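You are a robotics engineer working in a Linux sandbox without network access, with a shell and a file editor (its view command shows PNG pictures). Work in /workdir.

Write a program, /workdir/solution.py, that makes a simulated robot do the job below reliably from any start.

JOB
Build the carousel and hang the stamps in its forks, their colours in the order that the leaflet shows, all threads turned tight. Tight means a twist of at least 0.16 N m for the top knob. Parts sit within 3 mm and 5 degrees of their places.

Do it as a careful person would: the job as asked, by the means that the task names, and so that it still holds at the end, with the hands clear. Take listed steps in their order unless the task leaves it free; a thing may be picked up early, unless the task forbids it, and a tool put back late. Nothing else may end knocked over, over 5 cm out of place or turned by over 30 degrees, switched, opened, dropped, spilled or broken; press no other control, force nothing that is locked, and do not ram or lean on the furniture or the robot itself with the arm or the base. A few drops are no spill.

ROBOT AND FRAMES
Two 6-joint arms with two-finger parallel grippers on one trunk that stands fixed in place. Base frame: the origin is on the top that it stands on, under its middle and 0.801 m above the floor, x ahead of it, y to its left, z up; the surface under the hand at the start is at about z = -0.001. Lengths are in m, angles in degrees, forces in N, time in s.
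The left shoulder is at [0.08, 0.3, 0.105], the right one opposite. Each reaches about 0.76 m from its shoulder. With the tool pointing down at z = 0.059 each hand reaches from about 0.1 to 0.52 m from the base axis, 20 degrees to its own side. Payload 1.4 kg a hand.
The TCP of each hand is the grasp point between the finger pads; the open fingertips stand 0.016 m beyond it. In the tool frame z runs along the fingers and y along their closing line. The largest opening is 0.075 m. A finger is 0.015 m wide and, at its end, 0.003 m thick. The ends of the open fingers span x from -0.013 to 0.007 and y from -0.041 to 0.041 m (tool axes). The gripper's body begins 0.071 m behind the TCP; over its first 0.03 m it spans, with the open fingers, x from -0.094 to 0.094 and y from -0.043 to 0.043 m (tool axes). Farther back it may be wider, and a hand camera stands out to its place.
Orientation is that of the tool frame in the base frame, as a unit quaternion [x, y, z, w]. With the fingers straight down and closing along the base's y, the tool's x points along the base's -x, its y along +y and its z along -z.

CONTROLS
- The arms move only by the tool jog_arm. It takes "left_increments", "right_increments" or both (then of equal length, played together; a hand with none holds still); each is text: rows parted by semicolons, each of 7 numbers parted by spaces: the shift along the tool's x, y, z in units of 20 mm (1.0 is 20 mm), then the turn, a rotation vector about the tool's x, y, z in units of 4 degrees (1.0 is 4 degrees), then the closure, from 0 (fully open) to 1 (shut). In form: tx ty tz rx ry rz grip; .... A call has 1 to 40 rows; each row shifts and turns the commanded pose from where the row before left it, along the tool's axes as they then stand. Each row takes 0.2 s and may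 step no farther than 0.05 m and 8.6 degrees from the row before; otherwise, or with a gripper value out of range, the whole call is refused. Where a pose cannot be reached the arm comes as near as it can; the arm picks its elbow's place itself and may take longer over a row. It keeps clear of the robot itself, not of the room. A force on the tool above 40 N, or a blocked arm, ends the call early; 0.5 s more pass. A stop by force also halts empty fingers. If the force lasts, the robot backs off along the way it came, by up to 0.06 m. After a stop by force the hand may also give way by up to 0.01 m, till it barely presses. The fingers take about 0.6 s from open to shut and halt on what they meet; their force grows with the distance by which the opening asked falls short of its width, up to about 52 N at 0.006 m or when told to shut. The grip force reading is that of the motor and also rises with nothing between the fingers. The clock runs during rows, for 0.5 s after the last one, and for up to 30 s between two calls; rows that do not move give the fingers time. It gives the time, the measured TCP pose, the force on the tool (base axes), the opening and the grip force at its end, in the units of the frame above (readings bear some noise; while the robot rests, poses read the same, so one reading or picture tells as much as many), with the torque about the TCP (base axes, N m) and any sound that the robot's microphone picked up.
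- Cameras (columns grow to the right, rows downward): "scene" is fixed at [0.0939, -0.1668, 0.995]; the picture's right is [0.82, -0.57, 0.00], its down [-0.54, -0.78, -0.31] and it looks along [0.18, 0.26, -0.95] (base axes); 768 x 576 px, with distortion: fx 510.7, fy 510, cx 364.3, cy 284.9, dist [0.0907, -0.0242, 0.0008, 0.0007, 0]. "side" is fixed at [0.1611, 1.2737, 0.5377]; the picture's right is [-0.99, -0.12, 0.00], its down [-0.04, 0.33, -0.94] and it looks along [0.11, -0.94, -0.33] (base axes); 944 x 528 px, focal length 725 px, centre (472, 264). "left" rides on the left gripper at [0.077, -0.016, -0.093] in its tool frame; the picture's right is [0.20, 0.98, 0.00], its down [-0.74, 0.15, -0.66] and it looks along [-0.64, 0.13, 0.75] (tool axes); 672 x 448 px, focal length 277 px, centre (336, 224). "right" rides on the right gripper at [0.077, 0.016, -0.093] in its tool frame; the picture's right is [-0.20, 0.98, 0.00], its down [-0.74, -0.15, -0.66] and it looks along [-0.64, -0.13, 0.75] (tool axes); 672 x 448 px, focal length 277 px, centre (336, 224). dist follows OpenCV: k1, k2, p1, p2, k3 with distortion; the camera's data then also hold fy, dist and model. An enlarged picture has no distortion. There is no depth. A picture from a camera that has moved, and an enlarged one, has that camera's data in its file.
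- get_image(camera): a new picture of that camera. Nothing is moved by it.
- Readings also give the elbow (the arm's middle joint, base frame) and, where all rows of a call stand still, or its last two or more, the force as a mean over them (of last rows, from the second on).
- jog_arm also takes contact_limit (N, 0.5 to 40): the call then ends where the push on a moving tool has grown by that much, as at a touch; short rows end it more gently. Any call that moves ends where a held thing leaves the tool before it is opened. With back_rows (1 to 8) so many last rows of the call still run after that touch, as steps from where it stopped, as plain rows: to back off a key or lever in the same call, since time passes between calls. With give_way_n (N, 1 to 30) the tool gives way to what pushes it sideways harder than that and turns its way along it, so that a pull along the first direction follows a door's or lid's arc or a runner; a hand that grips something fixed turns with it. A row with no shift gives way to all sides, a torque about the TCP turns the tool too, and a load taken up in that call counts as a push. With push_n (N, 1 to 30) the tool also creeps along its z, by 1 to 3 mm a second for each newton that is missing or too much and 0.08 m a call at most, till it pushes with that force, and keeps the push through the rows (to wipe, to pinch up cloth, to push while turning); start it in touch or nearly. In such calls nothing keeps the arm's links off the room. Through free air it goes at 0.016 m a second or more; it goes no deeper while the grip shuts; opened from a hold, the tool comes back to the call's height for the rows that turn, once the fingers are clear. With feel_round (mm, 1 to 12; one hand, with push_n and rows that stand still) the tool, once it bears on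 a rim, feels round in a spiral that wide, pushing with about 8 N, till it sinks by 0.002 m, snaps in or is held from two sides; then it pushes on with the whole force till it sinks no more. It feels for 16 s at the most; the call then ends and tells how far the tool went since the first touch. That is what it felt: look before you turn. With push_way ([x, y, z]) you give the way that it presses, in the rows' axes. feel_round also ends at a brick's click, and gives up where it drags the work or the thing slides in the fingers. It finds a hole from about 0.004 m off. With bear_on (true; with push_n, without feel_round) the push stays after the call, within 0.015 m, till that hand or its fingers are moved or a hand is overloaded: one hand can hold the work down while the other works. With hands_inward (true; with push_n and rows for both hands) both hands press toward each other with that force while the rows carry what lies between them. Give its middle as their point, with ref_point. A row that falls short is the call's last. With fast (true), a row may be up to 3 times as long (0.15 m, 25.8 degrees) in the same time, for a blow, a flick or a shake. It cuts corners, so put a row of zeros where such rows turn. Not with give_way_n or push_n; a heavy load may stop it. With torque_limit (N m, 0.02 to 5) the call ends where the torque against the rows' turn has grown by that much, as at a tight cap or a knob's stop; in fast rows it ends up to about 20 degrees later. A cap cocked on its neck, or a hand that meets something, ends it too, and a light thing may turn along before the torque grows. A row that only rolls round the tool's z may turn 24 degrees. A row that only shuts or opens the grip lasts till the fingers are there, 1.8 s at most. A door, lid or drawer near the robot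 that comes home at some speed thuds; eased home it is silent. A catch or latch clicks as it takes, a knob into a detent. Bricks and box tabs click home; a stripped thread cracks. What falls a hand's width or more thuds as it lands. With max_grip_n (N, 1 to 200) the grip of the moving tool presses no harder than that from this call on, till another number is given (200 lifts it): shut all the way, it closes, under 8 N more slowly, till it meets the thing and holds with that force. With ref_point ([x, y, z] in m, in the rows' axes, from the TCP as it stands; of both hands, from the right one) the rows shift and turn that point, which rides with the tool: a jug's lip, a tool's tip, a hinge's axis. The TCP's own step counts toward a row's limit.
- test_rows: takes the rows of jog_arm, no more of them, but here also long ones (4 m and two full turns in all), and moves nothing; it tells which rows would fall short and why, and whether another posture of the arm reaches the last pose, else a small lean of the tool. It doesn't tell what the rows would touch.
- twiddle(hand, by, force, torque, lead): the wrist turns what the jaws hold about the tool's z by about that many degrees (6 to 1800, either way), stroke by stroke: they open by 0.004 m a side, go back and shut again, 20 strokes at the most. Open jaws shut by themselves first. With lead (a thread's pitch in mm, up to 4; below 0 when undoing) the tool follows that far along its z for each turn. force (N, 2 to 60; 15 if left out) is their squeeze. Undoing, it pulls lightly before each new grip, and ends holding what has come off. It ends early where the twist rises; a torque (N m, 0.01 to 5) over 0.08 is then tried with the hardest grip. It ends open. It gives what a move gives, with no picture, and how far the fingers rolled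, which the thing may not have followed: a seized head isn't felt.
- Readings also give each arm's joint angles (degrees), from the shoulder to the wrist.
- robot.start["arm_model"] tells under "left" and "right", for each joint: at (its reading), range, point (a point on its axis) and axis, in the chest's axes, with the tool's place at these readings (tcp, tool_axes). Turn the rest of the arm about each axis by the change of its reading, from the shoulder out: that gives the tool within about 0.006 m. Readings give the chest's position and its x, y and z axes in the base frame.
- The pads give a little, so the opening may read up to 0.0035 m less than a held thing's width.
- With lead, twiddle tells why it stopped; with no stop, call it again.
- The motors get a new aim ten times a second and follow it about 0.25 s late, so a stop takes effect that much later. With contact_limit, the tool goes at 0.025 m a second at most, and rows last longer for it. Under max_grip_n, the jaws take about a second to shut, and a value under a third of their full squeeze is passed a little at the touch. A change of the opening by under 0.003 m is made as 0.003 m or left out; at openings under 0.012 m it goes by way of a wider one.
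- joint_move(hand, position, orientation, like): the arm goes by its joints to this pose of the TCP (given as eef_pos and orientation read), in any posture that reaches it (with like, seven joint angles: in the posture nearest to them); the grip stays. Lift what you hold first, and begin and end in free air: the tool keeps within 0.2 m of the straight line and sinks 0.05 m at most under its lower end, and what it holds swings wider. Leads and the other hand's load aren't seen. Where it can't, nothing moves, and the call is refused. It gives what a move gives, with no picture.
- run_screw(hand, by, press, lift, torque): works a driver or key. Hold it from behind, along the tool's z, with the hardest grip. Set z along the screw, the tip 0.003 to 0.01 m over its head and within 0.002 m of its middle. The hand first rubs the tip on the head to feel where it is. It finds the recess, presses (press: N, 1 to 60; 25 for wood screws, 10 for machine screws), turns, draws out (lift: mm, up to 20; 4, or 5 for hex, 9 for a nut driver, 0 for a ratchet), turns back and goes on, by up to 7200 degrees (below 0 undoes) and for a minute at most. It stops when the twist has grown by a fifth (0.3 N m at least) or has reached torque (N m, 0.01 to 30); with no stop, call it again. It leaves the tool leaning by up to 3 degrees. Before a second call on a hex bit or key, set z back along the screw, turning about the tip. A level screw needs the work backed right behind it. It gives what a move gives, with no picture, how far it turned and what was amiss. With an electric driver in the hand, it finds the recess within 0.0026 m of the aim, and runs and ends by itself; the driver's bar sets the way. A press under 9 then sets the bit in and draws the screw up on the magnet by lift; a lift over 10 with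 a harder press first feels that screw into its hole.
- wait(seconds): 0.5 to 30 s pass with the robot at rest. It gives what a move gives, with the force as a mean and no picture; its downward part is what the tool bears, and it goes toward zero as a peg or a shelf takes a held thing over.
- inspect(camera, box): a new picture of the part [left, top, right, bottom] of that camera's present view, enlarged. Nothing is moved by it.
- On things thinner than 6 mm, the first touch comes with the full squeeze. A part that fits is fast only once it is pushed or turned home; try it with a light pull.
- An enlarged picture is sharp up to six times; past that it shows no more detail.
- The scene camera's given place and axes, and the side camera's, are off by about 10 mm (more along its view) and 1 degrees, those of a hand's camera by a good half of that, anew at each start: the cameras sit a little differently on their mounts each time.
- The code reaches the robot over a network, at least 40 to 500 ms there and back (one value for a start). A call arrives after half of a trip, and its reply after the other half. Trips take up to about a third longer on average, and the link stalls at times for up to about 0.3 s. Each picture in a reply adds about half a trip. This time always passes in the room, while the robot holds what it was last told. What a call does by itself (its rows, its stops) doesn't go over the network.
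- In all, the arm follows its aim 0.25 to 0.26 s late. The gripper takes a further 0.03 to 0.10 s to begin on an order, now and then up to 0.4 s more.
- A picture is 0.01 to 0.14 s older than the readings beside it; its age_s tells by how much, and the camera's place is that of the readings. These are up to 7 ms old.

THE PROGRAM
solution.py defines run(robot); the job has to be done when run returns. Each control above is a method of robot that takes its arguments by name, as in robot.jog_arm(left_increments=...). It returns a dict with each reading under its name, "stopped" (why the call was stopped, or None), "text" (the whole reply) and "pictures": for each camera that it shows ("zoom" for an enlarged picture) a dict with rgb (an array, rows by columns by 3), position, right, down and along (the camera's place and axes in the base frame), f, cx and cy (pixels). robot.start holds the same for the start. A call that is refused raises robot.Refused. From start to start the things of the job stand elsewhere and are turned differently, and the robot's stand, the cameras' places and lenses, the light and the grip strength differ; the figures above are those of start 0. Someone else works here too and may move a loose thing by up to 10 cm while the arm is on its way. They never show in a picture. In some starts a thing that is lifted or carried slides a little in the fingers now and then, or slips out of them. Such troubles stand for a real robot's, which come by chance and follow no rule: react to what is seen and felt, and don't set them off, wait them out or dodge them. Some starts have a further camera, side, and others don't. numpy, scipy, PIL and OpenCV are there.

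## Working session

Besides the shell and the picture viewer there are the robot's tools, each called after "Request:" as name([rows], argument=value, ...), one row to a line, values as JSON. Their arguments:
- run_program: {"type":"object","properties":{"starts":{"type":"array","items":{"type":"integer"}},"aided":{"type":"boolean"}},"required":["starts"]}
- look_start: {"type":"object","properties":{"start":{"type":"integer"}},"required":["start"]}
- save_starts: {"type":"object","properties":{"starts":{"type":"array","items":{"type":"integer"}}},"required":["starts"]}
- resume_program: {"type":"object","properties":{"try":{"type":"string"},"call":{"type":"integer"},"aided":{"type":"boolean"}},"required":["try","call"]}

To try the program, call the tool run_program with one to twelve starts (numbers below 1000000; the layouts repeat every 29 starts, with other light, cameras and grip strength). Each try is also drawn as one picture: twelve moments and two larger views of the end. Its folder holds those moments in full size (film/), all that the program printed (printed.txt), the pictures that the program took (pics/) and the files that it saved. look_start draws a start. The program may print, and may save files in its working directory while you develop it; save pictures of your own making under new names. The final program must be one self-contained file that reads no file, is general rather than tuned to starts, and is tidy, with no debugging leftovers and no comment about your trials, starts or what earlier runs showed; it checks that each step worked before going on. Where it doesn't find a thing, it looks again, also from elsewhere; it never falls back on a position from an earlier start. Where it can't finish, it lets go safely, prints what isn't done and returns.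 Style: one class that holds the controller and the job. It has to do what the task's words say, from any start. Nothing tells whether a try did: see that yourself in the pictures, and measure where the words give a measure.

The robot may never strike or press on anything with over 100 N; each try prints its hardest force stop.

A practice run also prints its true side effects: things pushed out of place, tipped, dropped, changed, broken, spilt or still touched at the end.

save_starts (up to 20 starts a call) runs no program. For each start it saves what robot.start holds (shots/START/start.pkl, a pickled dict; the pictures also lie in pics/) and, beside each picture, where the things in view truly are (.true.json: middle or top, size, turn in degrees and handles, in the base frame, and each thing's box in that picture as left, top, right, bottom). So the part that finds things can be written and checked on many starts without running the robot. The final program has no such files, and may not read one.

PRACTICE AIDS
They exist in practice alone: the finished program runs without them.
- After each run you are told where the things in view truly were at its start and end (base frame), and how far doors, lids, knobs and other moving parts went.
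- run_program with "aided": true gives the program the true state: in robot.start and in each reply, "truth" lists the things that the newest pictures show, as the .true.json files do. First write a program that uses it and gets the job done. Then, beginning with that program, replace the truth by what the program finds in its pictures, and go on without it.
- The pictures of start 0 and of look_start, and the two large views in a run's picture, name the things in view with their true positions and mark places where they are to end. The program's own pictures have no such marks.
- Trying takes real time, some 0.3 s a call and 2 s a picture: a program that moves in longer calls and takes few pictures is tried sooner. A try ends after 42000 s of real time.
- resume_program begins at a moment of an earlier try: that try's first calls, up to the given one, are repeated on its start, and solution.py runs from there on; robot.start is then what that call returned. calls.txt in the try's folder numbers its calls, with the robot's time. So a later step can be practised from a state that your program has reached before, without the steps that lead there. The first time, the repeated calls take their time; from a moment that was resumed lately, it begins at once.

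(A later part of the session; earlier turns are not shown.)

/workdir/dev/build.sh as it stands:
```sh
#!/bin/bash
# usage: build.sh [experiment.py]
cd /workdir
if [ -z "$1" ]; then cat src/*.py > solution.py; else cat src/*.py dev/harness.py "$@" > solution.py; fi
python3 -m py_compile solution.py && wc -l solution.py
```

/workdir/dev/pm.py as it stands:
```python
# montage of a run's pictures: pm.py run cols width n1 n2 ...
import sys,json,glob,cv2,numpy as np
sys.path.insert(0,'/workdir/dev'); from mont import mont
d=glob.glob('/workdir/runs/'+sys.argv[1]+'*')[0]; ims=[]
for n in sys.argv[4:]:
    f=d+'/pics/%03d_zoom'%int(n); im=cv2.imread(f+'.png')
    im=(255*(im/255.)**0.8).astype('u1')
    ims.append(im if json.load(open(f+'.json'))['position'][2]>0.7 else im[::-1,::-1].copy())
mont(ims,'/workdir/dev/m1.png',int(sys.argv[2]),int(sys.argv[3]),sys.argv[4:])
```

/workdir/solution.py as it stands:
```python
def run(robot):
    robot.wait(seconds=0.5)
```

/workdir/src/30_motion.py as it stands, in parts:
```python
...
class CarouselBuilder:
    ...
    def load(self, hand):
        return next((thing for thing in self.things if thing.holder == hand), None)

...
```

Request:
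resume_program(try="040_start100", call=1132)

```text
start 100: the program ran to its end; ended at 1351 s after 1 calls; force stops 0; side effects: none; picture: runs/041_start100/film.png
truly, at the start (base frame, m): carousel foot middle [0.306, 0.223, 0.094], turned -85.0 degrees; spacer tube middle [0.171, 0.083, 0.025], turned 139.0 degrees; large wheel middle [0.338, 0.038, 0.008], turned -80.0 degrees; office stamp middle [0.263, 0.431, 0.033], turned -52.0 degrees; office stamp middle [0.295, 0.514, 0.033], turned -80.0 degrees; office stamp middle [0.215, 0.573, 0.033], turned -80.0 degrees; office stamp middle [0.165, 0.542, 0.033], turned 1.0 degrees; office stamp middle [0.174, 0.419, 0.033], turned -80.0 degrees; office stamp middle [0.346, 0.344, 0.033], turned -128.0 degrees; spacer tube middle [0.248, -0.14, 0.033], turned -66.0 degrees; small wheel middle [0.395, -0.112, 0.008], turned -80.0 degrees; office stamp middle [0.282, 0.585, 0.033], turned -80.0 degrees; office stamp middle [0.161, 0.49, 0.033], turned -80.0 degrees; office stamp middle [0.216, 0.349, 0.033], turned -87.0 degrees; office stamp middle [0.244, 0.498, 0.033], turned -154.0 degrees; top knob middle [0.184, 0.013, 0.007], turned 166.0 degrees
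truly, at the end (base frame, m): carousel foot middle [0.309, 0.233, 0.094], turned -137.0 degrees; spacer tube middle [0.309, 0.232, 0.047], turned -168.0 degrees; large wheel middle [0.308, 0.233, 0.09], turned 16.0 degrees; office stamp middle [0.325, 0.302, 0.07], turned 166.0 degrees; office stamp middle [0.257, 0.282, 0.07], turned -134.0 degrees; office stamp middle [0.241, 0.212, 0.07], turned -74.0 degrees; office stamp middle [0.291, 0.164, 0.07], turned -14.0 degrees; office stamp middle [0.36, 0.184, 0.07], turned 46.0 degrees; office stamp middle [0.377, 0.253, 0.07], turned 106.0 degrees; spacer tube middle [0.308, 0.232, 0.133], turned -59.0 degrees; small wheel middle [0.309, 0.232, 0.176], turned -91.0 degrees; office stamp middle [0.268, 0.233, 0.156], turned -91.0 degrees; office stamp middle [0.307, 0.192, 0.156], turned -1.0 degrees; office stamp middle [0.216, 0.349, 0.033], turned -87.0 degrees; office stamp middle [0.309, 0.272, 0.156], turned 179.0 degrees; top knob middle [0.309, 0.233, 0.202], turned 144.0 degrees
```

Request:
resume_program(try="040_start100", call=1155)

```text
start 100: the program ran to its end; ended at 1381 s after 1 calls; force stops 0; side effects: none; picture: runs/042_start100/film.png
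truly, at the start (base frame, m): carousel foot middle [0.306, 0.223, 0.094], turned -85.0 degrees; spacer tube middle [0.171, 0.083, 0.025], turned 139.0 degrees; large wheel middle [0.338, 0.038, 0.008], turned -80.0 degrees; office stamp middle [0.263, 0.431, 0.033], turned -52.0 degrees; office stamp middle [0.295, 0.514, 0.033], turned -80.0 degrees; office stamp middle [0.215, 0.573, 0.033], turned -80.0 degrees; office stamp middle [0.165, 0.542, 0.033], turned 1.0 degrees; office stamp middle [0.174, 0.419, 0.033], turned -80.0 degrees; office stamp middle [0.346, 0.344, 0.033], turned -128.0 degrees; spacer tube middle [0.248, -0.14, 0.033], turned -66.0 degrees; small wheel middle [0.395, -0.112, 0.008], turned -80.0 degrees; office stamp middle [0.282, 0.585, 0.033], turned -80.0 degrees; office stamp middle [0.161, 0.49, 0.033], turned -80.0 degrees; office stamp middle [0.216, 0.349, 0.033], turned -87.0 degrees; office stamp middle [0.244, 0.498, 0.033], turned -154.0 degrees; top knob middle [0.184, 0.013, 0.007], turned 166.0 degrees
truly, at the end (base frame, m): carousel foot middle [0.309, 0.233, 0.094], turned -137.0 degrees; spacer tube middle [0.309, 0.232, 0.047], turned -168.0 degrees; large wheel middle [0.308, 0.233, 0.09], turned 16.0 degrees; office stamp middle [0.326, 0.302, 0.07], turned 166.0 degrees; office stamp middle [0.257, 0.282, 0.07], turned -134.0 degrees; office stamp middle [0.24, 0.212, 0.07], turned -74.0 degrees; office stamp middle [0.291, 0.164, 0.07], turned -14.0 degrees; office stamp middle [0.36, 0.184, 0.07], turned 46.0 degrees; office stamp middle [0.377, 0.253, 0.07], turned 106.0 degrees; spacer tube middle [0.308, 0.232, 0.133], turned -61.0 degrees; small wheel middle [0.308, 0.233, 0.176], turned 171.0 degrees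; office stamp middle [0.314, 0.275, 0.156], turned 167.0 degrees; office stamp middle [0.266, 0.24, 0.156], turned -97.0 degrees; office stamp middle [0.216, 0.349, 0.033], turned -87.0 degrees; office stamp middle [0.35, 0.228, 0.156], turned 72.0 degrees; top knob middle [0.309, 0.233, 0.202], turned 144.0 degrees
```

```bash
cd /workdir; sed -n 1130,1180p runs/040_start100/calls.txt | cut -c1-60 | paste -sd'|' | cut -c1-2200
```

```text
1130 1347.7 s jog_arm|1131 1349.7 s jog_arm|1132 1349.9 s inspect|1133 1351.1 s test_rows|1134 1351.2 s test_rows|1135 1351.4 s test_rows|1136 1351.8 s test_rows|1137 1355.7 s jog_arm|1138 1355.9 s inspect|1139 1357.2 s jog_arm|1140 1357.3 s inspect|1141 1358.8 s jog_arm|1142 1359.7 s jog_arm|1143 1360.6 s jog_arm|1144 1361.6 s jog_arm|1145 1362.5 s jog_arm|1146 1362.6 s inspect|1147 1363.1 s inspect|1148 1371.5 s jog_arm|1149 1371.9 s inspect|1150 1373.7 s jog_arm|1151 1374.7 s jog_arm|1152 1375.8 s jog_arm|1153 1377.0 s jog_arm|1154 1379.1 s jog_arm|1155 1379.2 s inspect|1156 1380.9 s test_rows|1157 1381.0 s test_rows|1158 1381.2 s test_rows|1159 1381.7 s test_rows|1160 1384.9 s jog_arm|1161 1385.1 s inspect|1162 1386.4 s jog_arm|1163 1386.6 s inspect|1164 1388.3 s jog_arm|1165 1389.2 s jog_arm|1166 1390.3 s jog_arm|1167 1391.2 s jog_arm|1168 1391.3 s inspect|1169 1391.8 s inspect|1170 1397.7 s jog_arm|1171 1397.8 s inspect|1172 1400.0 s jog_arm|1173 1400.8 s jog_arm|1174 1401.7 s jog_arm|1175 1402.8 s jog_arm|1176 1403.8 s jog_arm|1177 1405.9 s jog_arm|1178 1406.1 s inspect|1179 1407.3 s test_rows|1180 1407.5 s test_rows
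```

```bash
cd /workdir && dev/build.sh >/dev/null; cat > dev/pl.py <<'E'
# list pictures: pl.py run from to
import json,glob,os,sys
d=glob.glob('/workdir/runs/'+sys.argv[1]+'*')[0]
L=sorted((int(os.path.basename(f).split('_')[0]),f) for f in glob.glob(d+'/pics/*_zoom.json'))
out=[];last=None
for n,f in L:
    if int(sys.argv[2])<=n<=int(sys.argv[3]):
        p=json.load(open(f))['position']; k='S' if p[2]>0.7 else 'h'
        if k=='S' and last=='S': out[-1]=out[-1].split('-')[0]+f'-{n}'
        else: out.append(f'S{n}' if k=='S' else f'{n}({p[0]*100:.0f},{p[1]*100:.0f},{p[2]*100:.0f})')
        last=k
print(' '.join(out))
E
python3 dev/pl.py 040_start96 130 700
```

```text
132(1,-17,24) 133(1,-17,24) 136(9,-26,18) S143-176 234(14,-14,11) 236(14,-13,6) 241(14,-11,9) 247(25,10,26) 248(9,29,25) S255-285 303(23,-25,7) 311(23,-25,7) 341(19,-28,9) 343(20,-28,3) S348-377 408(28,-39,9) S411-440 483(25,-35,9) S486-529 535(13,38,26) 536(13,38,26) 537(13,38,26) 538(13,38,26) 542(16,32,26) 543(16,32,26) 544(16,32,26) 548(15,26,26) 549(15,26,26) 550(15,26,26) 554(11,21,26) 555(11,21,26) 556(11,21,26) 564(13,-37,26) 565(13,-37,26) 566(13,-37,26) 567(13,-37,26) 571(16,-32,26) 572(16,-32,26) 573(16,-32,26) 574(16,-32,26) 614(21,-29,9) S617-658 665(13,38,26) 666(13,38,26) 667(13,38,26) 671(16,32,26) 672(16,32,26) 673(16,32,26) 677(15,26,26) 678(15,26,26) 679(15,26,26) 683(11,21,26) 684(11,21,26) 685(11,21,26) 693(13,-37,26) 694(13,-37,26) 695(13,-37,26) 696(13,-37,26) 700(16,-32,26)
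```

View /workdir/runs/040_start96/film.png

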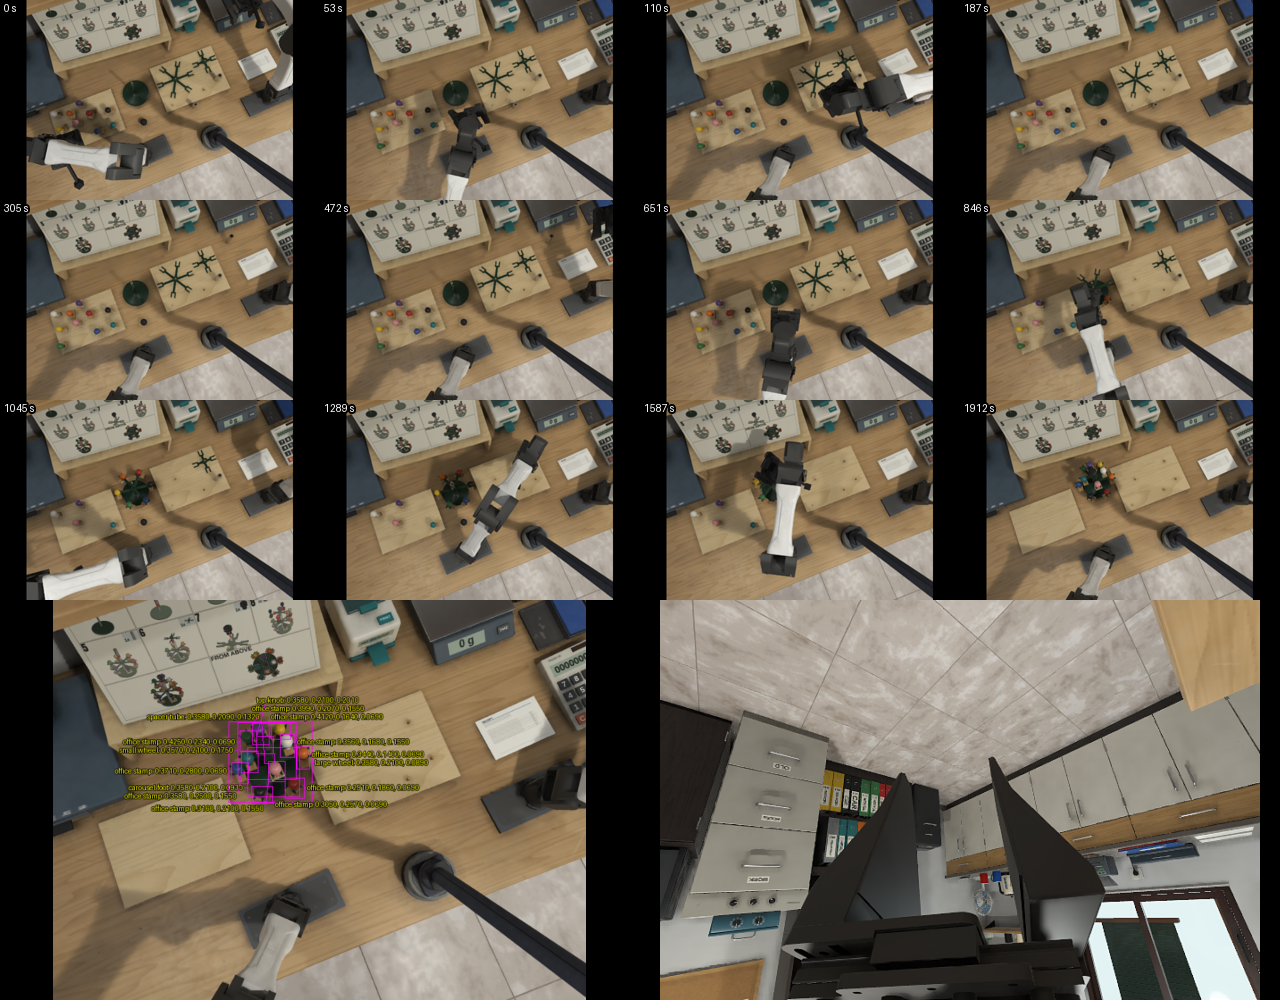

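```bash
cd /workdir && python3 dev/pm.py 040_start96 4 400 234 241 247 248 303 341 343 408 483 614 266 267; python3 dev/pl.py 040_start96 700 1000 | cut -c1-1200
```

```text
700(16,-32,26) 701(16,-32,26) 702(16,-32,26) 703(16,-32,26) 733(23,-30,9) 735(23,-29,4) 740(25,-29,7) 745(25,11,25) 746(7,27,23) 748(27,12,23) 749(7,27,23) 752(27,12,23) 753(7,27,23) 758(27,12,22) 759(7,27,23) 785(24,7,5) 793(22,15,11) 795(22,15,6) 799(23,14,7) 807(20,23,25) 808(20,0,23) 813(20,24,24) 814(20,0,23) 820(20,24,24) 821(20,0,23) 827(20,24,22) 828(20,0,23) 842(15,25,15) 858(24,33,18) 860(24,33,13) 864(25,35,15) 867(14,35,15) 870(14,35,15) 873(16,33,15) 878(15,34,17) 893(17,33,17) 895(17,33,13) 903(18,33,14) 906(29,44,16) 910(29,44,15) 916(29,41,15) 922(28,43,17) 937(31,39,19) 939(32,39,13) 946(32,40,15) 949(12,13,14) 953(13,12,14) 959(15,13,14) 967(13,13,17) 982(15,31,17) 984(15,32,16) 990(16,31,15) 991(16,31,15) 993(16,12,15) 998(14,11,17)
```

View /workdir/dev/m1.png

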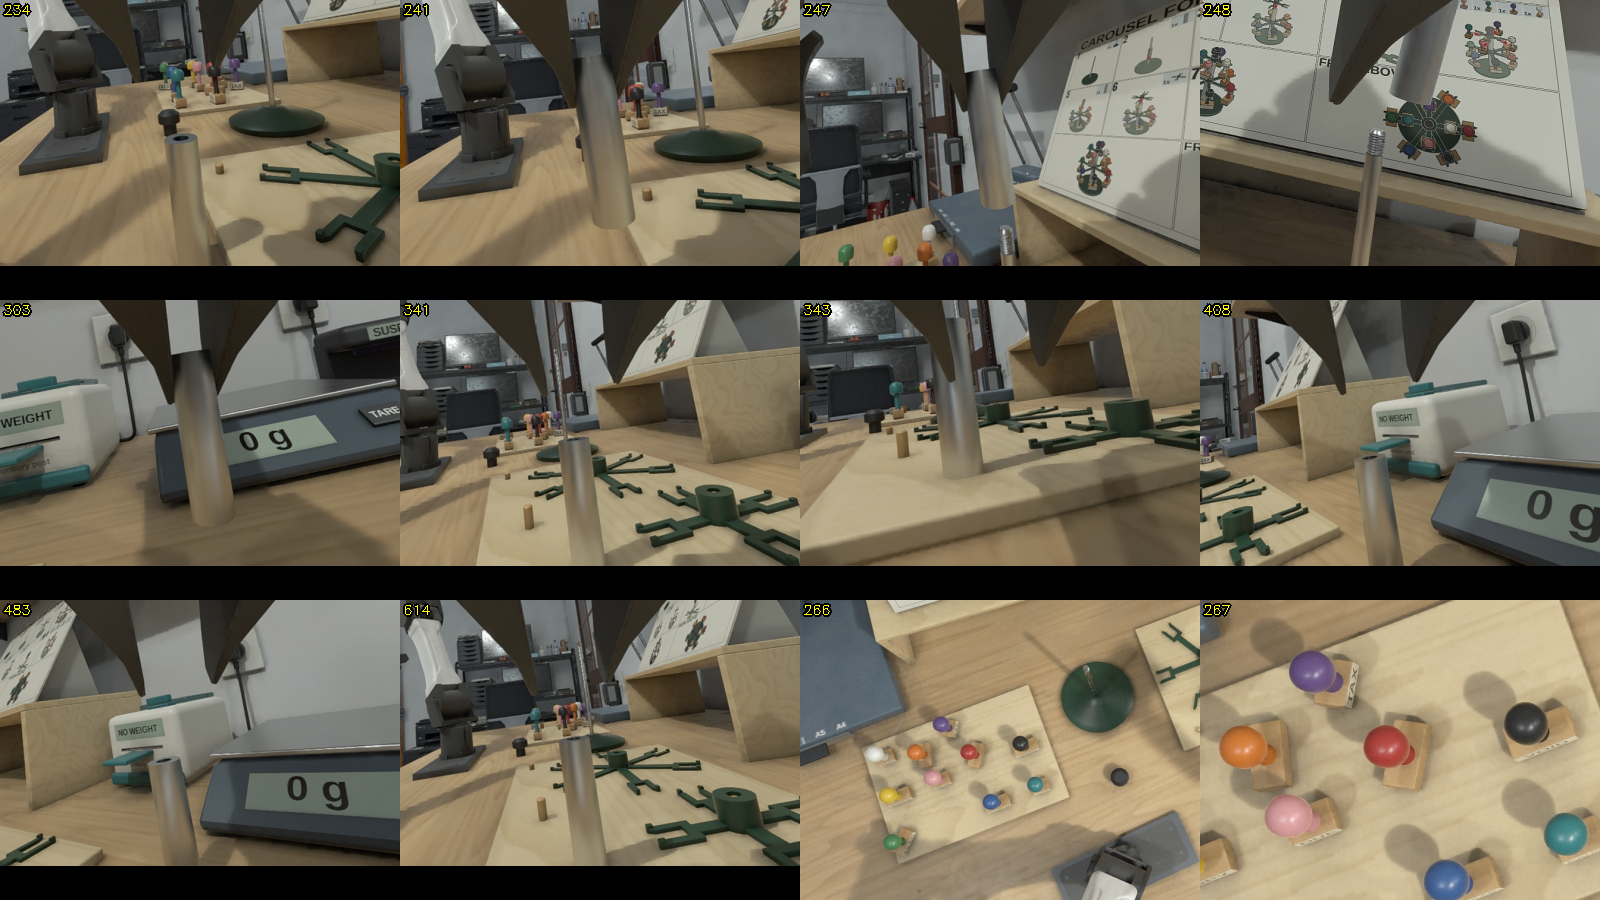

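```bash
cd /workdir && cat dev/cal.py; cat src/25_calib.py; cat dev/off.py | head -50
```

```text
exec(open('/workdir/dev/bench.py').read())
def calviews(run):
    n=int(open(f'runs/{run}/marks.txt').readline().split()[0]); b=load_mark(run,n); views=[]; seen={'left':[],'right':[]}; last=None
    for k in range(1,n):
        f=f'runs/{run}/views/{k:04d}.pkl'
        if not os.path.exists(f): continue
        d=pickle.load(open(f,'rb'))
        if d['camera']=='scene':
            if seen['right']: break
            if d['radius'] in (0.22,0.14): views.append(lv(run,k))
            else: last=lv(run,k)
            continue
        v=lv(run,k); arm=b.arms[v.camera]; v.mount=arm.told_mount; v.joints=arm_joints(v.camera,v.told@inv(v.mount))
        if d['radius']==1: views.append(v)
        else:
            tool=v.pose@inv(v.mount)
            g=[rough_match(v,"open jaws",shift(dd*v.pose[:3,2])@tool,(),0.018,-0.014)[1] for dd in np.linspace(-0.015,0.015,7)]
            m=best_first(fine_match(v,"open jaws",x,(),[0.005]*3+[0.5]*3,FINGERTIPS,-0.014) for x in g)[0]
            seen[v.camera].append((m.score,apply(inv(v.pose)@m.pose,FINGERTIPS)))
    tips={h:(b.arms[h].told_mount,np.median([p for _,p in sorted(seen[h],key=lambda q:-q[0])[:3]],0)) for h in SIDE}
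    m=close_search(last,b.foot,lambda p:True)[0][0]
    return b,views,tips,grounded(last,'foot',m.pose)
def resid(views,ties):
    i,j=ties[:,:2].astype(int).T; poses=np.array([v.pose for v in views]); focal=np.array([min(v.f,800) for v in views])
    a=np.einsum("nij,nj->ni",poses[i,:3,:3],ties[:,2:5]); b=np.einsum("nij,nj->ni",poses[j,:3,:3],ties[:,5:]); base=poses[j,:3,3]-poses[i,:3,3]
    return (np.cross(a,b)*base).sum(1)/np.hypot(norm(np.cross(b,base),axis=1)/focal[i],norm(np.cross(base,a),axis=1)/focal[j])
def loadcal(f):
    views,tips,foot0,found=pickle.load(open(f,'rb'))
    for v,(r,d) in zip(views,found): v.rgb=cv2.imdecode(v.rgb,1); v.found=(r,d.astype(np.float32))
    return views,tips,foot0
def quality(views,foot0):
    se=views[0].pose@inv(views[0].told); foot=se@foot0
    vs=[v for v in views if in_frame(v,project(v,foot[:3,3]))]
    level,sc=levelling(foot,vs); f=inv(level)@shift((level@foot)[:3,3]*(1,1,0)); out={}
    for v in vs:
        m=fine_match(v,'foot',rough_match(v,'foot',f,(),0.02)[1],(),[0.015]*3+[2,2,0.1],shape_of('foot').middle)
        if m.score>0.5: out.setdefault(v.camera[0],[]).append(offset(f,m.pose)[:3]*1000)
    al=np.vstack(list(out.values())); med=np.median(al,0); d=norm(al-med,axis=1)
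    return 'sc%4.1f '%(sc*1000)+'%2d %4.1f %4.1f z%5.1f'%(len(al),np.median(d),np.percentile(d,90),np.median(out.get('s',[[0,0,99]]),0)[2])


# ---------------------------------------------------------------- calibration

def features(view):
    """The rays, in the camera's frame, and the descriptors of a view's keypoints."""
    sift = cv2.SIFT_create(1200, contrastThreshold=0.012, enable_precise_upscale=True)
    keys, described = sift.detectAndCompute(cv2.cvtColor(view.rgb, cv2.COLOR_RGB2GRAY), None)
    if len(keys) < 2:
        return np.tile(UP, (2, 1)), np.zeros((2, 128), np.float32)
    rays = rays_of(view, np.array([key.pt for key in keys]) + 0.5) @ view.pose[:3, :3]
    return rays, np.sqrt(described / described.sum(1, keepdims=True))


def tie_points(views):
    """Keypoints that two views share, as rows of both views' numbers and both rays."""
    found, rows = [features(view) for view in views], []
    for i, j in combinations(range(len(views)), 2):
        if norm(views[i].eye - views[j].eye) < 0.03:
            continue
        likeness = found[i][1] @ found[j][1].T
        best = np.arange(len(likeness)), likeness.argmax(1)
        mutual = likeness.argmax(0)[best[1]] == best[0]
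        first, likeness[best] = likeness[best], -1
        pairs = np.c_[found[i][0], found[j][0][best[1]]]
        on_gripper = norm(pairs[:, :3] - pairs[:, 3:], axis=1) < 0.015
        pairs = pairs[(1 - first < 0.6 * (1 - likeness.max(1))) & mutual & ~on_gripper]
        if len(pairs) < 12:
            continue
        _, agree = cv2.findEssentialMat(pairs[:, :2] / pairs[:, 2:3], pairs[:, 3:5] / pairs[:, 5:],
                                        np.eye(3), cv2.USAC_FAST, 0.99, 0.003, 300)
        if agree is not None and agree.sum() >= 12:
            kept = np.random.default_rng(0).permutation(pairs[agree.ravel() > 0])[:60]
            rows += [(i, j, *pair) for pair in kept]
    return np.array(rows).reshape(-1, 8)


def stand_of(hand, errors):
    """The move that takes an arm's base from where it is told to be to where it is."""
    return nudge(shift(arm_base(hand)), errors) @ shift(-arm_base(hand))


def camera_model(view, errors):
    """A camera's true pose for the given errors, and how it changes with them.

    A fixed camera has the six errors of its mount. A hand's camera has six more each
    for the arm's joints, for the arm's base and for the joints' play in this view.
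    """
    if view.camera not in SIDE:
        return nudge(view.told, errors), np.eye(6)
    mount, joints, base, play = errors.reshape(4, 6)
    frames, axes = arm_frames(view.camera, view.joints + joints + play)
    pose = frames[-1] @ nudge(view.mount, mount)
    by_mount = np.kron(np.eye(2), frames[-1, :3, :3])
    by_joint = np.c_[np.radians(np.cross(axes, pose[:3, 3] - frames[:6, :3, 3])), axes].T
    by_base = leverage(pose[:3, 3] - arm_base(view.camera))
    return stand_of(view.camera, base) @ pose, np.c_[by_mount, by_joint, by_base, by_joint]


def adjust(views, tips):
    """Find the errors of the mounts and joints that make the views agree.

    tips holds, for each hand, where its camera sees the point between the fingertips.
    The views are set right. The result is each camera's errors and the points that were seen.
    """
    ties = tie_points(views)
    i, j = ties[:, :2].astype(int).T
    block_of = {"scene": np.arange(6), "left": np.arange(6, 24), "right": np.arange(24, 42)}
    doubt = np.r_[SCENE_DOUBT, HAND_DOUBT, HAND_DOUBT, np.tile(JOINT_PLAY, len(views))]
    focal = np.array([min(view.f, 800) for view in views])
    errors = np.zeros(len(doubt))
    for tolerance in (30, 20, 10, 5, 2.5, 1.5, 1, 0.7, 0.5, 0.4, 0.4, 0.4):
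        poses, slopes = np.zeros((len(views), 4, 4)), np.zeros((len(views), 6, len(errors)))
        for k, view in enumerate(views):
            own = np.r_[block_of[view.camera], 42 + 6 * k + np.arange(6 * (view.camera in SIDE))]
            poses[k], slopes[k][:, own] = camera_model(view, errors[own])
            view.pose, view.eye = poses[k], poses[k, :3, 3]
        a = np.einsum("nij,nj->ni", poses[i, :3, :3], ties[:, 2:5])
        b = np.einsum("nij,nj->ni", poses[j, :3, :3], ties[:, 5:])
        base = poses[j, :3, 3] - poses[i, :3, 3]
        across_a, across_b, across = np.cross(b, base), np.cross(base, a), np.cross(a, b)
        scale = tolerance * np.hypot(norm(across_a, axis=1) / focal[i],
                                     norm(across_b, axis=1) / focal[j])
        misses = (across * base).sum(1) / scale
        sideways = across - unit(base) * (across * unit(base)).sum(1, keepdims=True)
        by_pose = np.zeros((len(ties), len(views), 6))
        by_pose[np.arange(len(ties)), i] = np.c_[-sideways, np.radians(np.cross(a, across_a))]
        by_pose[np.arange(len(ties)), j] = np.c_[sideways, np.radians(np.cross(b, across_b))]
        trust = 1 / (1 + misses ** 2)
        rows = [by_pose.reshape(len(ties), 6 * len(views)) @ slopes.reshape(-1, len(errors))
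                * (trust / scale)[:, None], np.diag(1 / doubt)]
        wants = [-misses * trust, -errors / doubt]
        for hand, (mount, seen) in tips.items():
            mount = nudge(mount, errors[block_of[hand][:6]])
            row = np.zeros((3, len(errors)))
            row[:, block_of[hand][:6]] = leverage(mount[:3, :3] @ seen)[:3]
            rows.append(row / (0.3 * MM))
            wants.append((FINGERTIPS - apply(mount, seen)) / (0.3 * MM))
        rows, wants = np.vstack(rows), np.concatenate(wants)
        errors = errors + np.linalg.solve(rows.T @ rows, rows.T @ wants)
    depth = -(across_a * across).sum(1) / (across ** 2).sum(1)
    sure = (np.abs(misses) < 1.5) & (norm(across, axis=1) > 0.3) & (depth > 0)
    points = (poses[i, :3, 3] + a * depth[:, None])[sure]
    return {camera: errors[own] for camera, own in block_of.items()}, points


def levelling(foot, views):
    """The move that stands the foot upright at z = 0, and how far the views differ about its place."""
    middle = shape_of("foot").middle
    for view in views:
        view.distance, view.edges = norm(view.eye - foot[:3, 3]), {}
    for reach, doubt in ((0.04, [0.015] * 3 + [2, 2, 0.1]), (0.005, [0.004] * 3 + [1, 1, 0.1])):
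        matches = [fine_match(view, "foot", rough_match(view, "foot", foot, (), reach)[1], (), doubt,
                              middle) for view in views]
        frame, step = foot @ shift(middle), np.zeros(6)
        steps = [(offset(frame, match.pose @ shift(middle)), blurred(match.weight, VIEW_DOUBT))
                 for match in matches if match.score > 0.4]
        for spread in (1e4, 100, 30, 10):
            trusted = [(seen, weight / (1 + (seen - step) @ weight @ (seen - step) / spread))
                       for seen, weight in steps]
            total = sum(weight for _, weight in trusted) + np.diag(1 / np.square(doubt))
            step = np.linalg.solve(total, sum((weight @ seen for seen, weight in trusted), np.zeros(6)))
        foot = nudge(frame, step) @ shift(-middle)
    scatter = np.median([norm((seen - step)[:3]) for seen, _ in steps]) if len(steps) > 4 else np.inf
    return shift(-foot[2, 3] * UP) @ upright(foot) @ inv(foot), scatter


def blurred(weight, doubt):
    """The weight of a measurement to which a further error of that size is added."""
    return weight @ inv(np.eye(6) + np.diag(np.square(doubt)) @ weight)
import sys,pickle,time,glob,os
os.environ['OPENBLAS_NUM_THREADS']='1'
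sys.path.insert(0,'/workdir/dev')
for _f in sorted(glob.glob('/workdir/src/*.py')): pass
exec(compile(''.join(open(_f).read() for _f in sorted(glob.glob('/workdir/src/*.py'))),'src','exec'))
from mont import mont
np.set_printoptions(suppress=True,precision=2,linewidth=170)
def draw(view,kind,pose,screens=(),im=None,col=(0,255,0),above=-1,count=400):
    if im is None: im=(255*(view.rgb[...,::-1]/255.)**0.75).astype('u1').copy()
    p,px,n=outline(view,kind,pose,screens,count,above)
    for u in px: cv2.circle(im,tuple(np.round((u-0.5)*16).astype(int)),10,col,-1,cv2.LINE_AA,4)
    return im
def crop(im,px,pad=20,asp=1.0):
    lo=px.min(0)-pad;hi=px.max(0)+pad;c=(lo+hi)/2;h=max((hi-lo)[1],(hi-lo)[0]/asp)
    return cv2.getRectSubPix(im,(int(h*asp),int(h)),(float(c[0]),float(c[1])))
def readpose(r,h):
    T=shift(r[h+'_eef_pos']);T[:3,:3]=Rotation.from_quat(r[h+'_orientation']).as_matrix(); return T
def kind_of_truth(t):
    return {'carousel foot':'foot','spacer tube':'tube','top knob':'knob','large wheel':'large wheel','small wheel':'small wheel'}.get(t['name']) or (('large stamp' if sorted(t['size'])[1]>0.034 else 'small stamp') if t['name']=='office stamp' else None)
def truth_pose(t): return shift([*t['centre'][:2],t['foot_top_z'][0]])@turn(UP,t['yaw'])
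def lv(run,n):
    d=pickle.load(open(f'/workdir/runs/{run}/views/{n:04d}.pkl','rb')); d['rgb']=cv2.imdecode(d['rgb'],1); return studied(Record(**d))
U6=np.array([1000,1000,1000,1,1,1])
class _R:
    class Refused(Exception): pass
class _U(pickle.Unpickler):
    def find_class(s,m,n):
        try: return super().find_class(m,n)
        except Exception: return _R.Refused
def load_mark(run,n,cls=None):
    state,start,_=_U(open(f'/workdir/runs/{run}/mark_{n:04d}.pkl','rb')).load()
    b=object.__new__(cls or CarouselBuilder); b.robot=_R(); b.robot.start=start; vars(b).update(state)
    for t in b.things: vars(t).setdefault('moves',0); vars(t).setdefault('grip',GRIPS.get(t.kind))
    b.fixtures=refix(b.fixtures)
    for h,a in b.arms.items(): vars(a).setdefault('setbacks',[]); vars(a).setdefault('errand',parked(h))
    vars(b).setdefault('machines',np.array([-UP])); vars(b).setdefault('pegs',[]); vars(b).setdefault('calibrations',1); b.notes=[]; b.dist=0; return b
import re
def at(run,mark,n):
    b=load_mark(run,mark); 
    for l in open(f'runs/{run}/replies.txt'):
        if int(l.split()[0])>n: break
        if 'left_eef_pos' in l: last=l
    for h in SIDE:
        for k in ('_eef_pos','_orientation','_width'): b.reply[h+k]=eval(re.search(h+k+r': (\[.*?\]|[\d.]+)',last)[1])
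    return b

from scipy.spatial import HalfspaceIntersection
from scipy.optimize import linprog
def corners(pl):
    r=linprog([0,0,0,-1],A_ub=np.c_[pl[:,:3],np.ones(len(pl))],b_ub=-pl[:,3],bounds=[(None,None)]*4); return HalfspaceIntersection(pl,r.x[:3]).intersections
```

```bash
cd /workdir && cat src/20_vision.py
```

```text
# ------------------------------------------------------------------- pictures

def picture_pose(picture):
    pose = shift(picture["position"])
    axes = np.column_stack([picture["right"], picture["down"], picture["along"]])
    pose[:3, :3] = Rotation.from_matrix(axes).as_matrix()
    return pose


def view_of(picture, pose):
    """A picture together with the camera's pose that is believed to be true."""
    return Record(rgb=picture["rgb"], f=picture["f"], pose=pose, eye=pose[:3, 3],
                  centre=np.array([picture["cx"], picture["cy"]]),
                  size=np.array(picture["rgb"].shape[1::-1]))


def project(view, points):
    local = (points - view.eye) @ view.pose[:3, :3]
    return view.centre + view.f * local[..., :2] / np.maximum(local[..., 2:], 1e-4)


def rays_of(view, pixels):
    flat = (np.asarray(pixels) - view.centre) / view.f
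    return unit(np.concatenate([flat, np.ones_like(flat[..., :1])], -1)) @ view.pose[:3, :3].T


def on_level(view, pixels, height):
    """Where the pixels' rays meet a level plane."""
    rays = rays_of(view, pixels)
    return view.eye + rays * (height - view.eye[2]) / np.minimum(rays[..., 2:], -1e-3)


def in_frame(view, pixels, border=3):
    return ((pixels > border) & (pixels < view.size - border)).all(-1)


def sample(image, pixels):
    """The image's values at a grid of pixel places."""
    return cv2.remap(image, (pixels - 0.5).astype(np.float32), None, cv2.INTER_LINEAR)


def edge_contrast(tensor, angle):
    """The contrast of edges whose normal lies within some 20 degrees of the angle (radians)."""
    along = tensor[0] * np.float32(np.cos(2 * angle)) + tensor[1] * np.float32(np.sin(2 * angle))
    return np.sqrt(np.maximum(along - 0.7 * tensor[2], 0) / 0.3)


def edge_weight(contrast):
    return contrast ** 2 / (contrast ** 2 + FAINT_EDGE ** 2)


def hue_of(tones):
    return tones - tones.mean(-1, keepdims=True)


def edge_maps(view, kind):
    """The view's colour gradients, and coarse maps of its edges of each direction.

    For the sheen only changes of hue count, as it is full of highlights and lies among shadows.
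    """
    hues, scale = kind == "sheen", MM * view.f / view.distance
    if hues not in view.edges:
        logs, blur = np.log(view.rgb.astype(np.float32) + 25), max(0.9, 0.5 * scale * hues)
        logs = cv2.GaussianBlur(2 * hue_of(logs) if hues else logs, (0, 0), blur)
        gx, gy = (cv2.Scharr(logs, -1, *order, scale=blur / 28.8) for order in ((1, 0), (0, 1)))
        tensor = [term @ np.ones(3, np.float32)
                  for term in (gx * gx - gy * gy, 2 * gx * gy, gx * gx + gy * gy)]
        cell = int(np.clip(round(0.6 * scale), 2, 6))
        kernel = np.ones((2 * cell - 1,) * 2, np.uint8)
        maps = [cv2.dilate(edge_contrast(tensor, angle), kernel)[::cell, ::cell]
                for angle in np.arange(DIRECTIONS) * np.pi / DIRECTIONS]
        coarse = [np.pad(cv2.GaussianBlur(edge_weight(part), (0, 0), 1), 1) for part in maps]
        view.edges[hues] = Record(tensor=np.dstack(tensor), cell=cell, coarse=np.array(coarse))
    return view.edges[hues]


def mirrored_rise(sight, normals, up):
    """How steeply the line of sight goes on upward from mirroring faces."""
    return unit(2 * (normals * sight).sum(-1, keepdims=True) * normals - sight) @ up


def outline(view, kind, pose, screens=(), count=240, above=-1):
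    """Evenly spaced points of a body's visible edges, with their pixels and normals there."""
    shape, eye = shape_of(kind), apply(inv(pose), view.eye)
    sight = eye - shape.edges[:, 0]
    facing = np.einsum("nij,nj->ni", shape.edges[:, 2:], sight) > 0
    drawn = (facing[:, 0] != facing[:, 1]) | (facing[:, 0] & shape.sharp)
    if kind == "sheen":
        shines = facing & (mirrored_rise(sight[:, None], shape.edges[:, 2:], pose[2, :3]) > -0.06)
        drawn = (shines[:, 0] != shines[:, 1]) | (drawn & (norm(shape.edges[:, 0, :2], axis=1) < 0.005))
    edges = shape.edges[drawn & (shape.edges[:, 0, 2] > above)]
    points = apply(pose, edges[:, 0])
    pixels = project(view, points)
    runs = project(view, apply(pose, edges[:, 0] + edges[:, 1])) - pixels
    seen = np.flatnonzero(in_frame(view, pixels))
    if len(seen):
        seen = seen[spread_over(norm(runs[seen], axis=1), count)]
    for body, margin in [((kind, pose), -0.12 * MM)] + [(body, 0.8 * MM) for body in screens]:
        seen = seen[~hidden(points[seen], view.eye, *body, margin)]
    return points[seen], pixels[seen], unit(runs[seen, ::-1] * (1, -1))


def best_shift(edges, pixels, normals, parallax, reach):
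    """The shift, of reach pixels at most, that lays an outline best on the edges, and its score."""
    steps = np.arange(-int(reach / edges.cell), int(reach / edges.cell) + 1)
    way = np.round(np.arctan2(normals[:, 1], normals[:, 0]) * DIRECTIONS / np.pi).astype(int)
    places = (pixels.T[..., None] - 0.5) / edges.cell + np.outer(parallax, steps)
    cells = np.round(places).astype(int) + 1
    rows = np.clip(cells[1], 0, edges.coarse.shape[1] - 1)
    columns = np.clip(cells[0], 0, edges.coarse.shape[2] - 1)
    scores = edges.coarse[way[:, None, None] % DIRECTIONS, rows[:, :, None], columns[:, None]].mean(0)
    scores *= 1 - 0.1 * (steps[:, None] ** 2 + steps ** 2) / (steps[-1] + 1) ** 2
    row, column = np.unravel_index(scores.argmax(), scores.shape)
    return edges.cell * steps[[column, row]], scores.max()


def nearest_edges(edges, pixels, normals, tolerance):
    """How far along each normal the likeliest edge lies, and how clear it is."""
    steps = np.arange(-int(2.5 * tolerance) - 2, int(2.5 * tolerance) + 3)
    tensor = sample(edges.tensor, pixels[:, None] + normals[:, None] * steps[:, None])
    contrast = edge_contrast(np.moveaxis(tensor, 2, 0), np.arctan2(normals[:, 1:], normals[:, :1]))
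    before, here, after = contrast[:, :-2], contrast[:, 1:-1], contrast[:, 2:]
    peaks = here * ((here > before) & (here >= after))
    merit = edge_weight(peaks) * peaks ** 0.3 * np.exp(-0.5 * (steps[1:-1] / tolerance) ** 2)
    best = np.arange(len(pixels)), merit.argmax(1)
    fraction = (after - before)[best] / (2 * (2 * here - before - after)[best] + 1e-9)
    return steps[1:-1][best[1]] + np.clip(fraction, -0.5, 0.5), edge_weight(peaks[best])


def rough_match(view, kind, pose, screens, reach, above=-1):
    """The pose shifted across the line of sight onto the picture's edges, after its score."""
    points, pixels, normals = outline(view, kind, pose, screens, 130, above)
    if len(points) < 12:
        return 0, pose
    depths = (points - view.eye) @ view.pose[:3, 2]
    metres, parallax = depths.mean() / view.f, depths.mean() / depths
    moved, score = best_shift(edge_maps(view, kind), pixels, normals, parallax, reach / metres)
    return score, shift(view.pose[:3, :2] @ moved * metres) @ pose


def fine_match(view, kind, pose, screens, doubt, pivot, above=-1):
    """Fit a body's pose to the edges.

    The pose may change by about the six values of doubt, turning about the body's point pivot.
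    The result holds the pose, the share of the outline that was found, and the weight (inverse
    covariance) of what the picture tells about the pose at the pivot.
    """
    first = frame = pose @ shift(pivot)
    prior = np.diag(1 / np.square(doubt))
    for width in np.maximum((1.5, 1.2, 0.8, 0.6, 0.4, 0.3, 0.3), 0.6 * (kind == "sheen")):
        points, pixels, normals = outline(view, kind, pose, screens, 300, above)
        if len(points) < 25:
            return Record(view=view, pose=pose, score=0, weight=np.zeros((6, 6)))
        local = (points - view.eye) @ view.pose[:3, :3]
        scale = view.f / local[:, 2].mean()
        tolerance = max(width * MM * scale, 3 * width)
        gaps, clear = nearest_edges(edge_maps(view, kind), pixels, normals, tolerance)
        pull = np.c_[normals, -(normals * local[:, :2]).sum(1) / local[:, 2]]
        pull = (pull * view.f / local[:, 2:]) @ view.pose[:3, :3].T
        slopes = np.c_[pull, np.radians(np.cross(points - frame[:3, 3], pull))]
        trust = clear / (1 + (gaps / tolerance) ** 2) ** 2
        weight = slopes.T @ (slopes * trust[:, None]) * 60 / len(points) / tolerance ** 2
        wish = slopes.T @ (trust * gaps) * 60 / len(points) / tolerance ** 2
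        frame = nudge(frame, np.linalg.solve(weight + prior, wish + prior @ offset(frame, first)))
        pose = frame @ shift(-pivot)
    score = np.mean(clear * np.exp(-0.5 * (gaps / tolerance) ** 2))
    girth = np.sqrt(np.mean(((pixels - pixels.mean(0)) * normals).sum(1) ** 2)) / scale
    deeper = np.r_[(points.mean(0) - view.eye) * EDGE_DOUBT / max(girth, MM), 0, 0, 0]
    weight = weight - np.outer(weight @ deeper, weight @ deeper) / (1 + deeper @ weight @ deeper)
    return Record(view=view, pose=pose, score=score, weight=weight)


def best_first(matches):
    return sorted(matches, key=lambda match: -match.score)


def shaken(view, kind, match, screens, doubt, pivot):
    """The best of a match and of those fitted anew from small shifts in its unsure directions."""
    rng, prior = np.random.default_rng(0), np.diag(1 / np.square(doubt))
    for _ in range(12):
        step = rng.multivariate_normal(np.zeros(6), inv(match.weight / 40 + prior))
        guess = nudge(match.pose @ shift(pivot), step) @ shift(-pivot)
        match = best_first([match, fine_match(view, kind, guess, screens, doubt, pivot)])[0]
    return match


def best_match(view, kind, poses, screens, doubt, pivot):
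    """The best match that is reached from the first of the poses or from near one of them."""
    def merit(match):
        return match.score - (norm(apply(match.pose, pivot) - apply(poses[0], pivot)) / 0.06) ** 2

    guesses = [rough_match(view, kind, pose, screens, 0.011) for pose in poses]
    starts = poses[:1] + [guess for _, guess in sorted(guesses, key=lambda pair: -pair[0])[:4]]
    match = max((fine_match(view, kind, start, screens, doubt, pivot) for start in starts), key=merit)
    return shaken(view, kind, match, screens, doubt, pivot) if kind in FORKS else match
```

Request:
save_starts(starts=[96,100,101,91,93])

```text
shots/96: start.pkl, pics/000_scene.true.json, pics/000_right.true.json, pics/000_left.true.json, pics/000_side.true.json
shots/100: start.pkl, pics/000_scene.true.json, pics/000_right.true.json, pics/000_left.true.json, pics/000_side.true.json
shots/101: start.pkl, pics/000_scene.true.json, pics/000_right.true.json, pics/000_left.true.json, pics/000_side.true.json
shots/91: start.pkl, pics/000_scene.true.json, pics/000_right.true.json, pics/000_left.true.json, pics/000_side.true.json
shots/93: start.pkl, pics/000_scene.true.json, pics/000_right.true.json, pics/000_left.true.json, pics/000_side.true.json
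```

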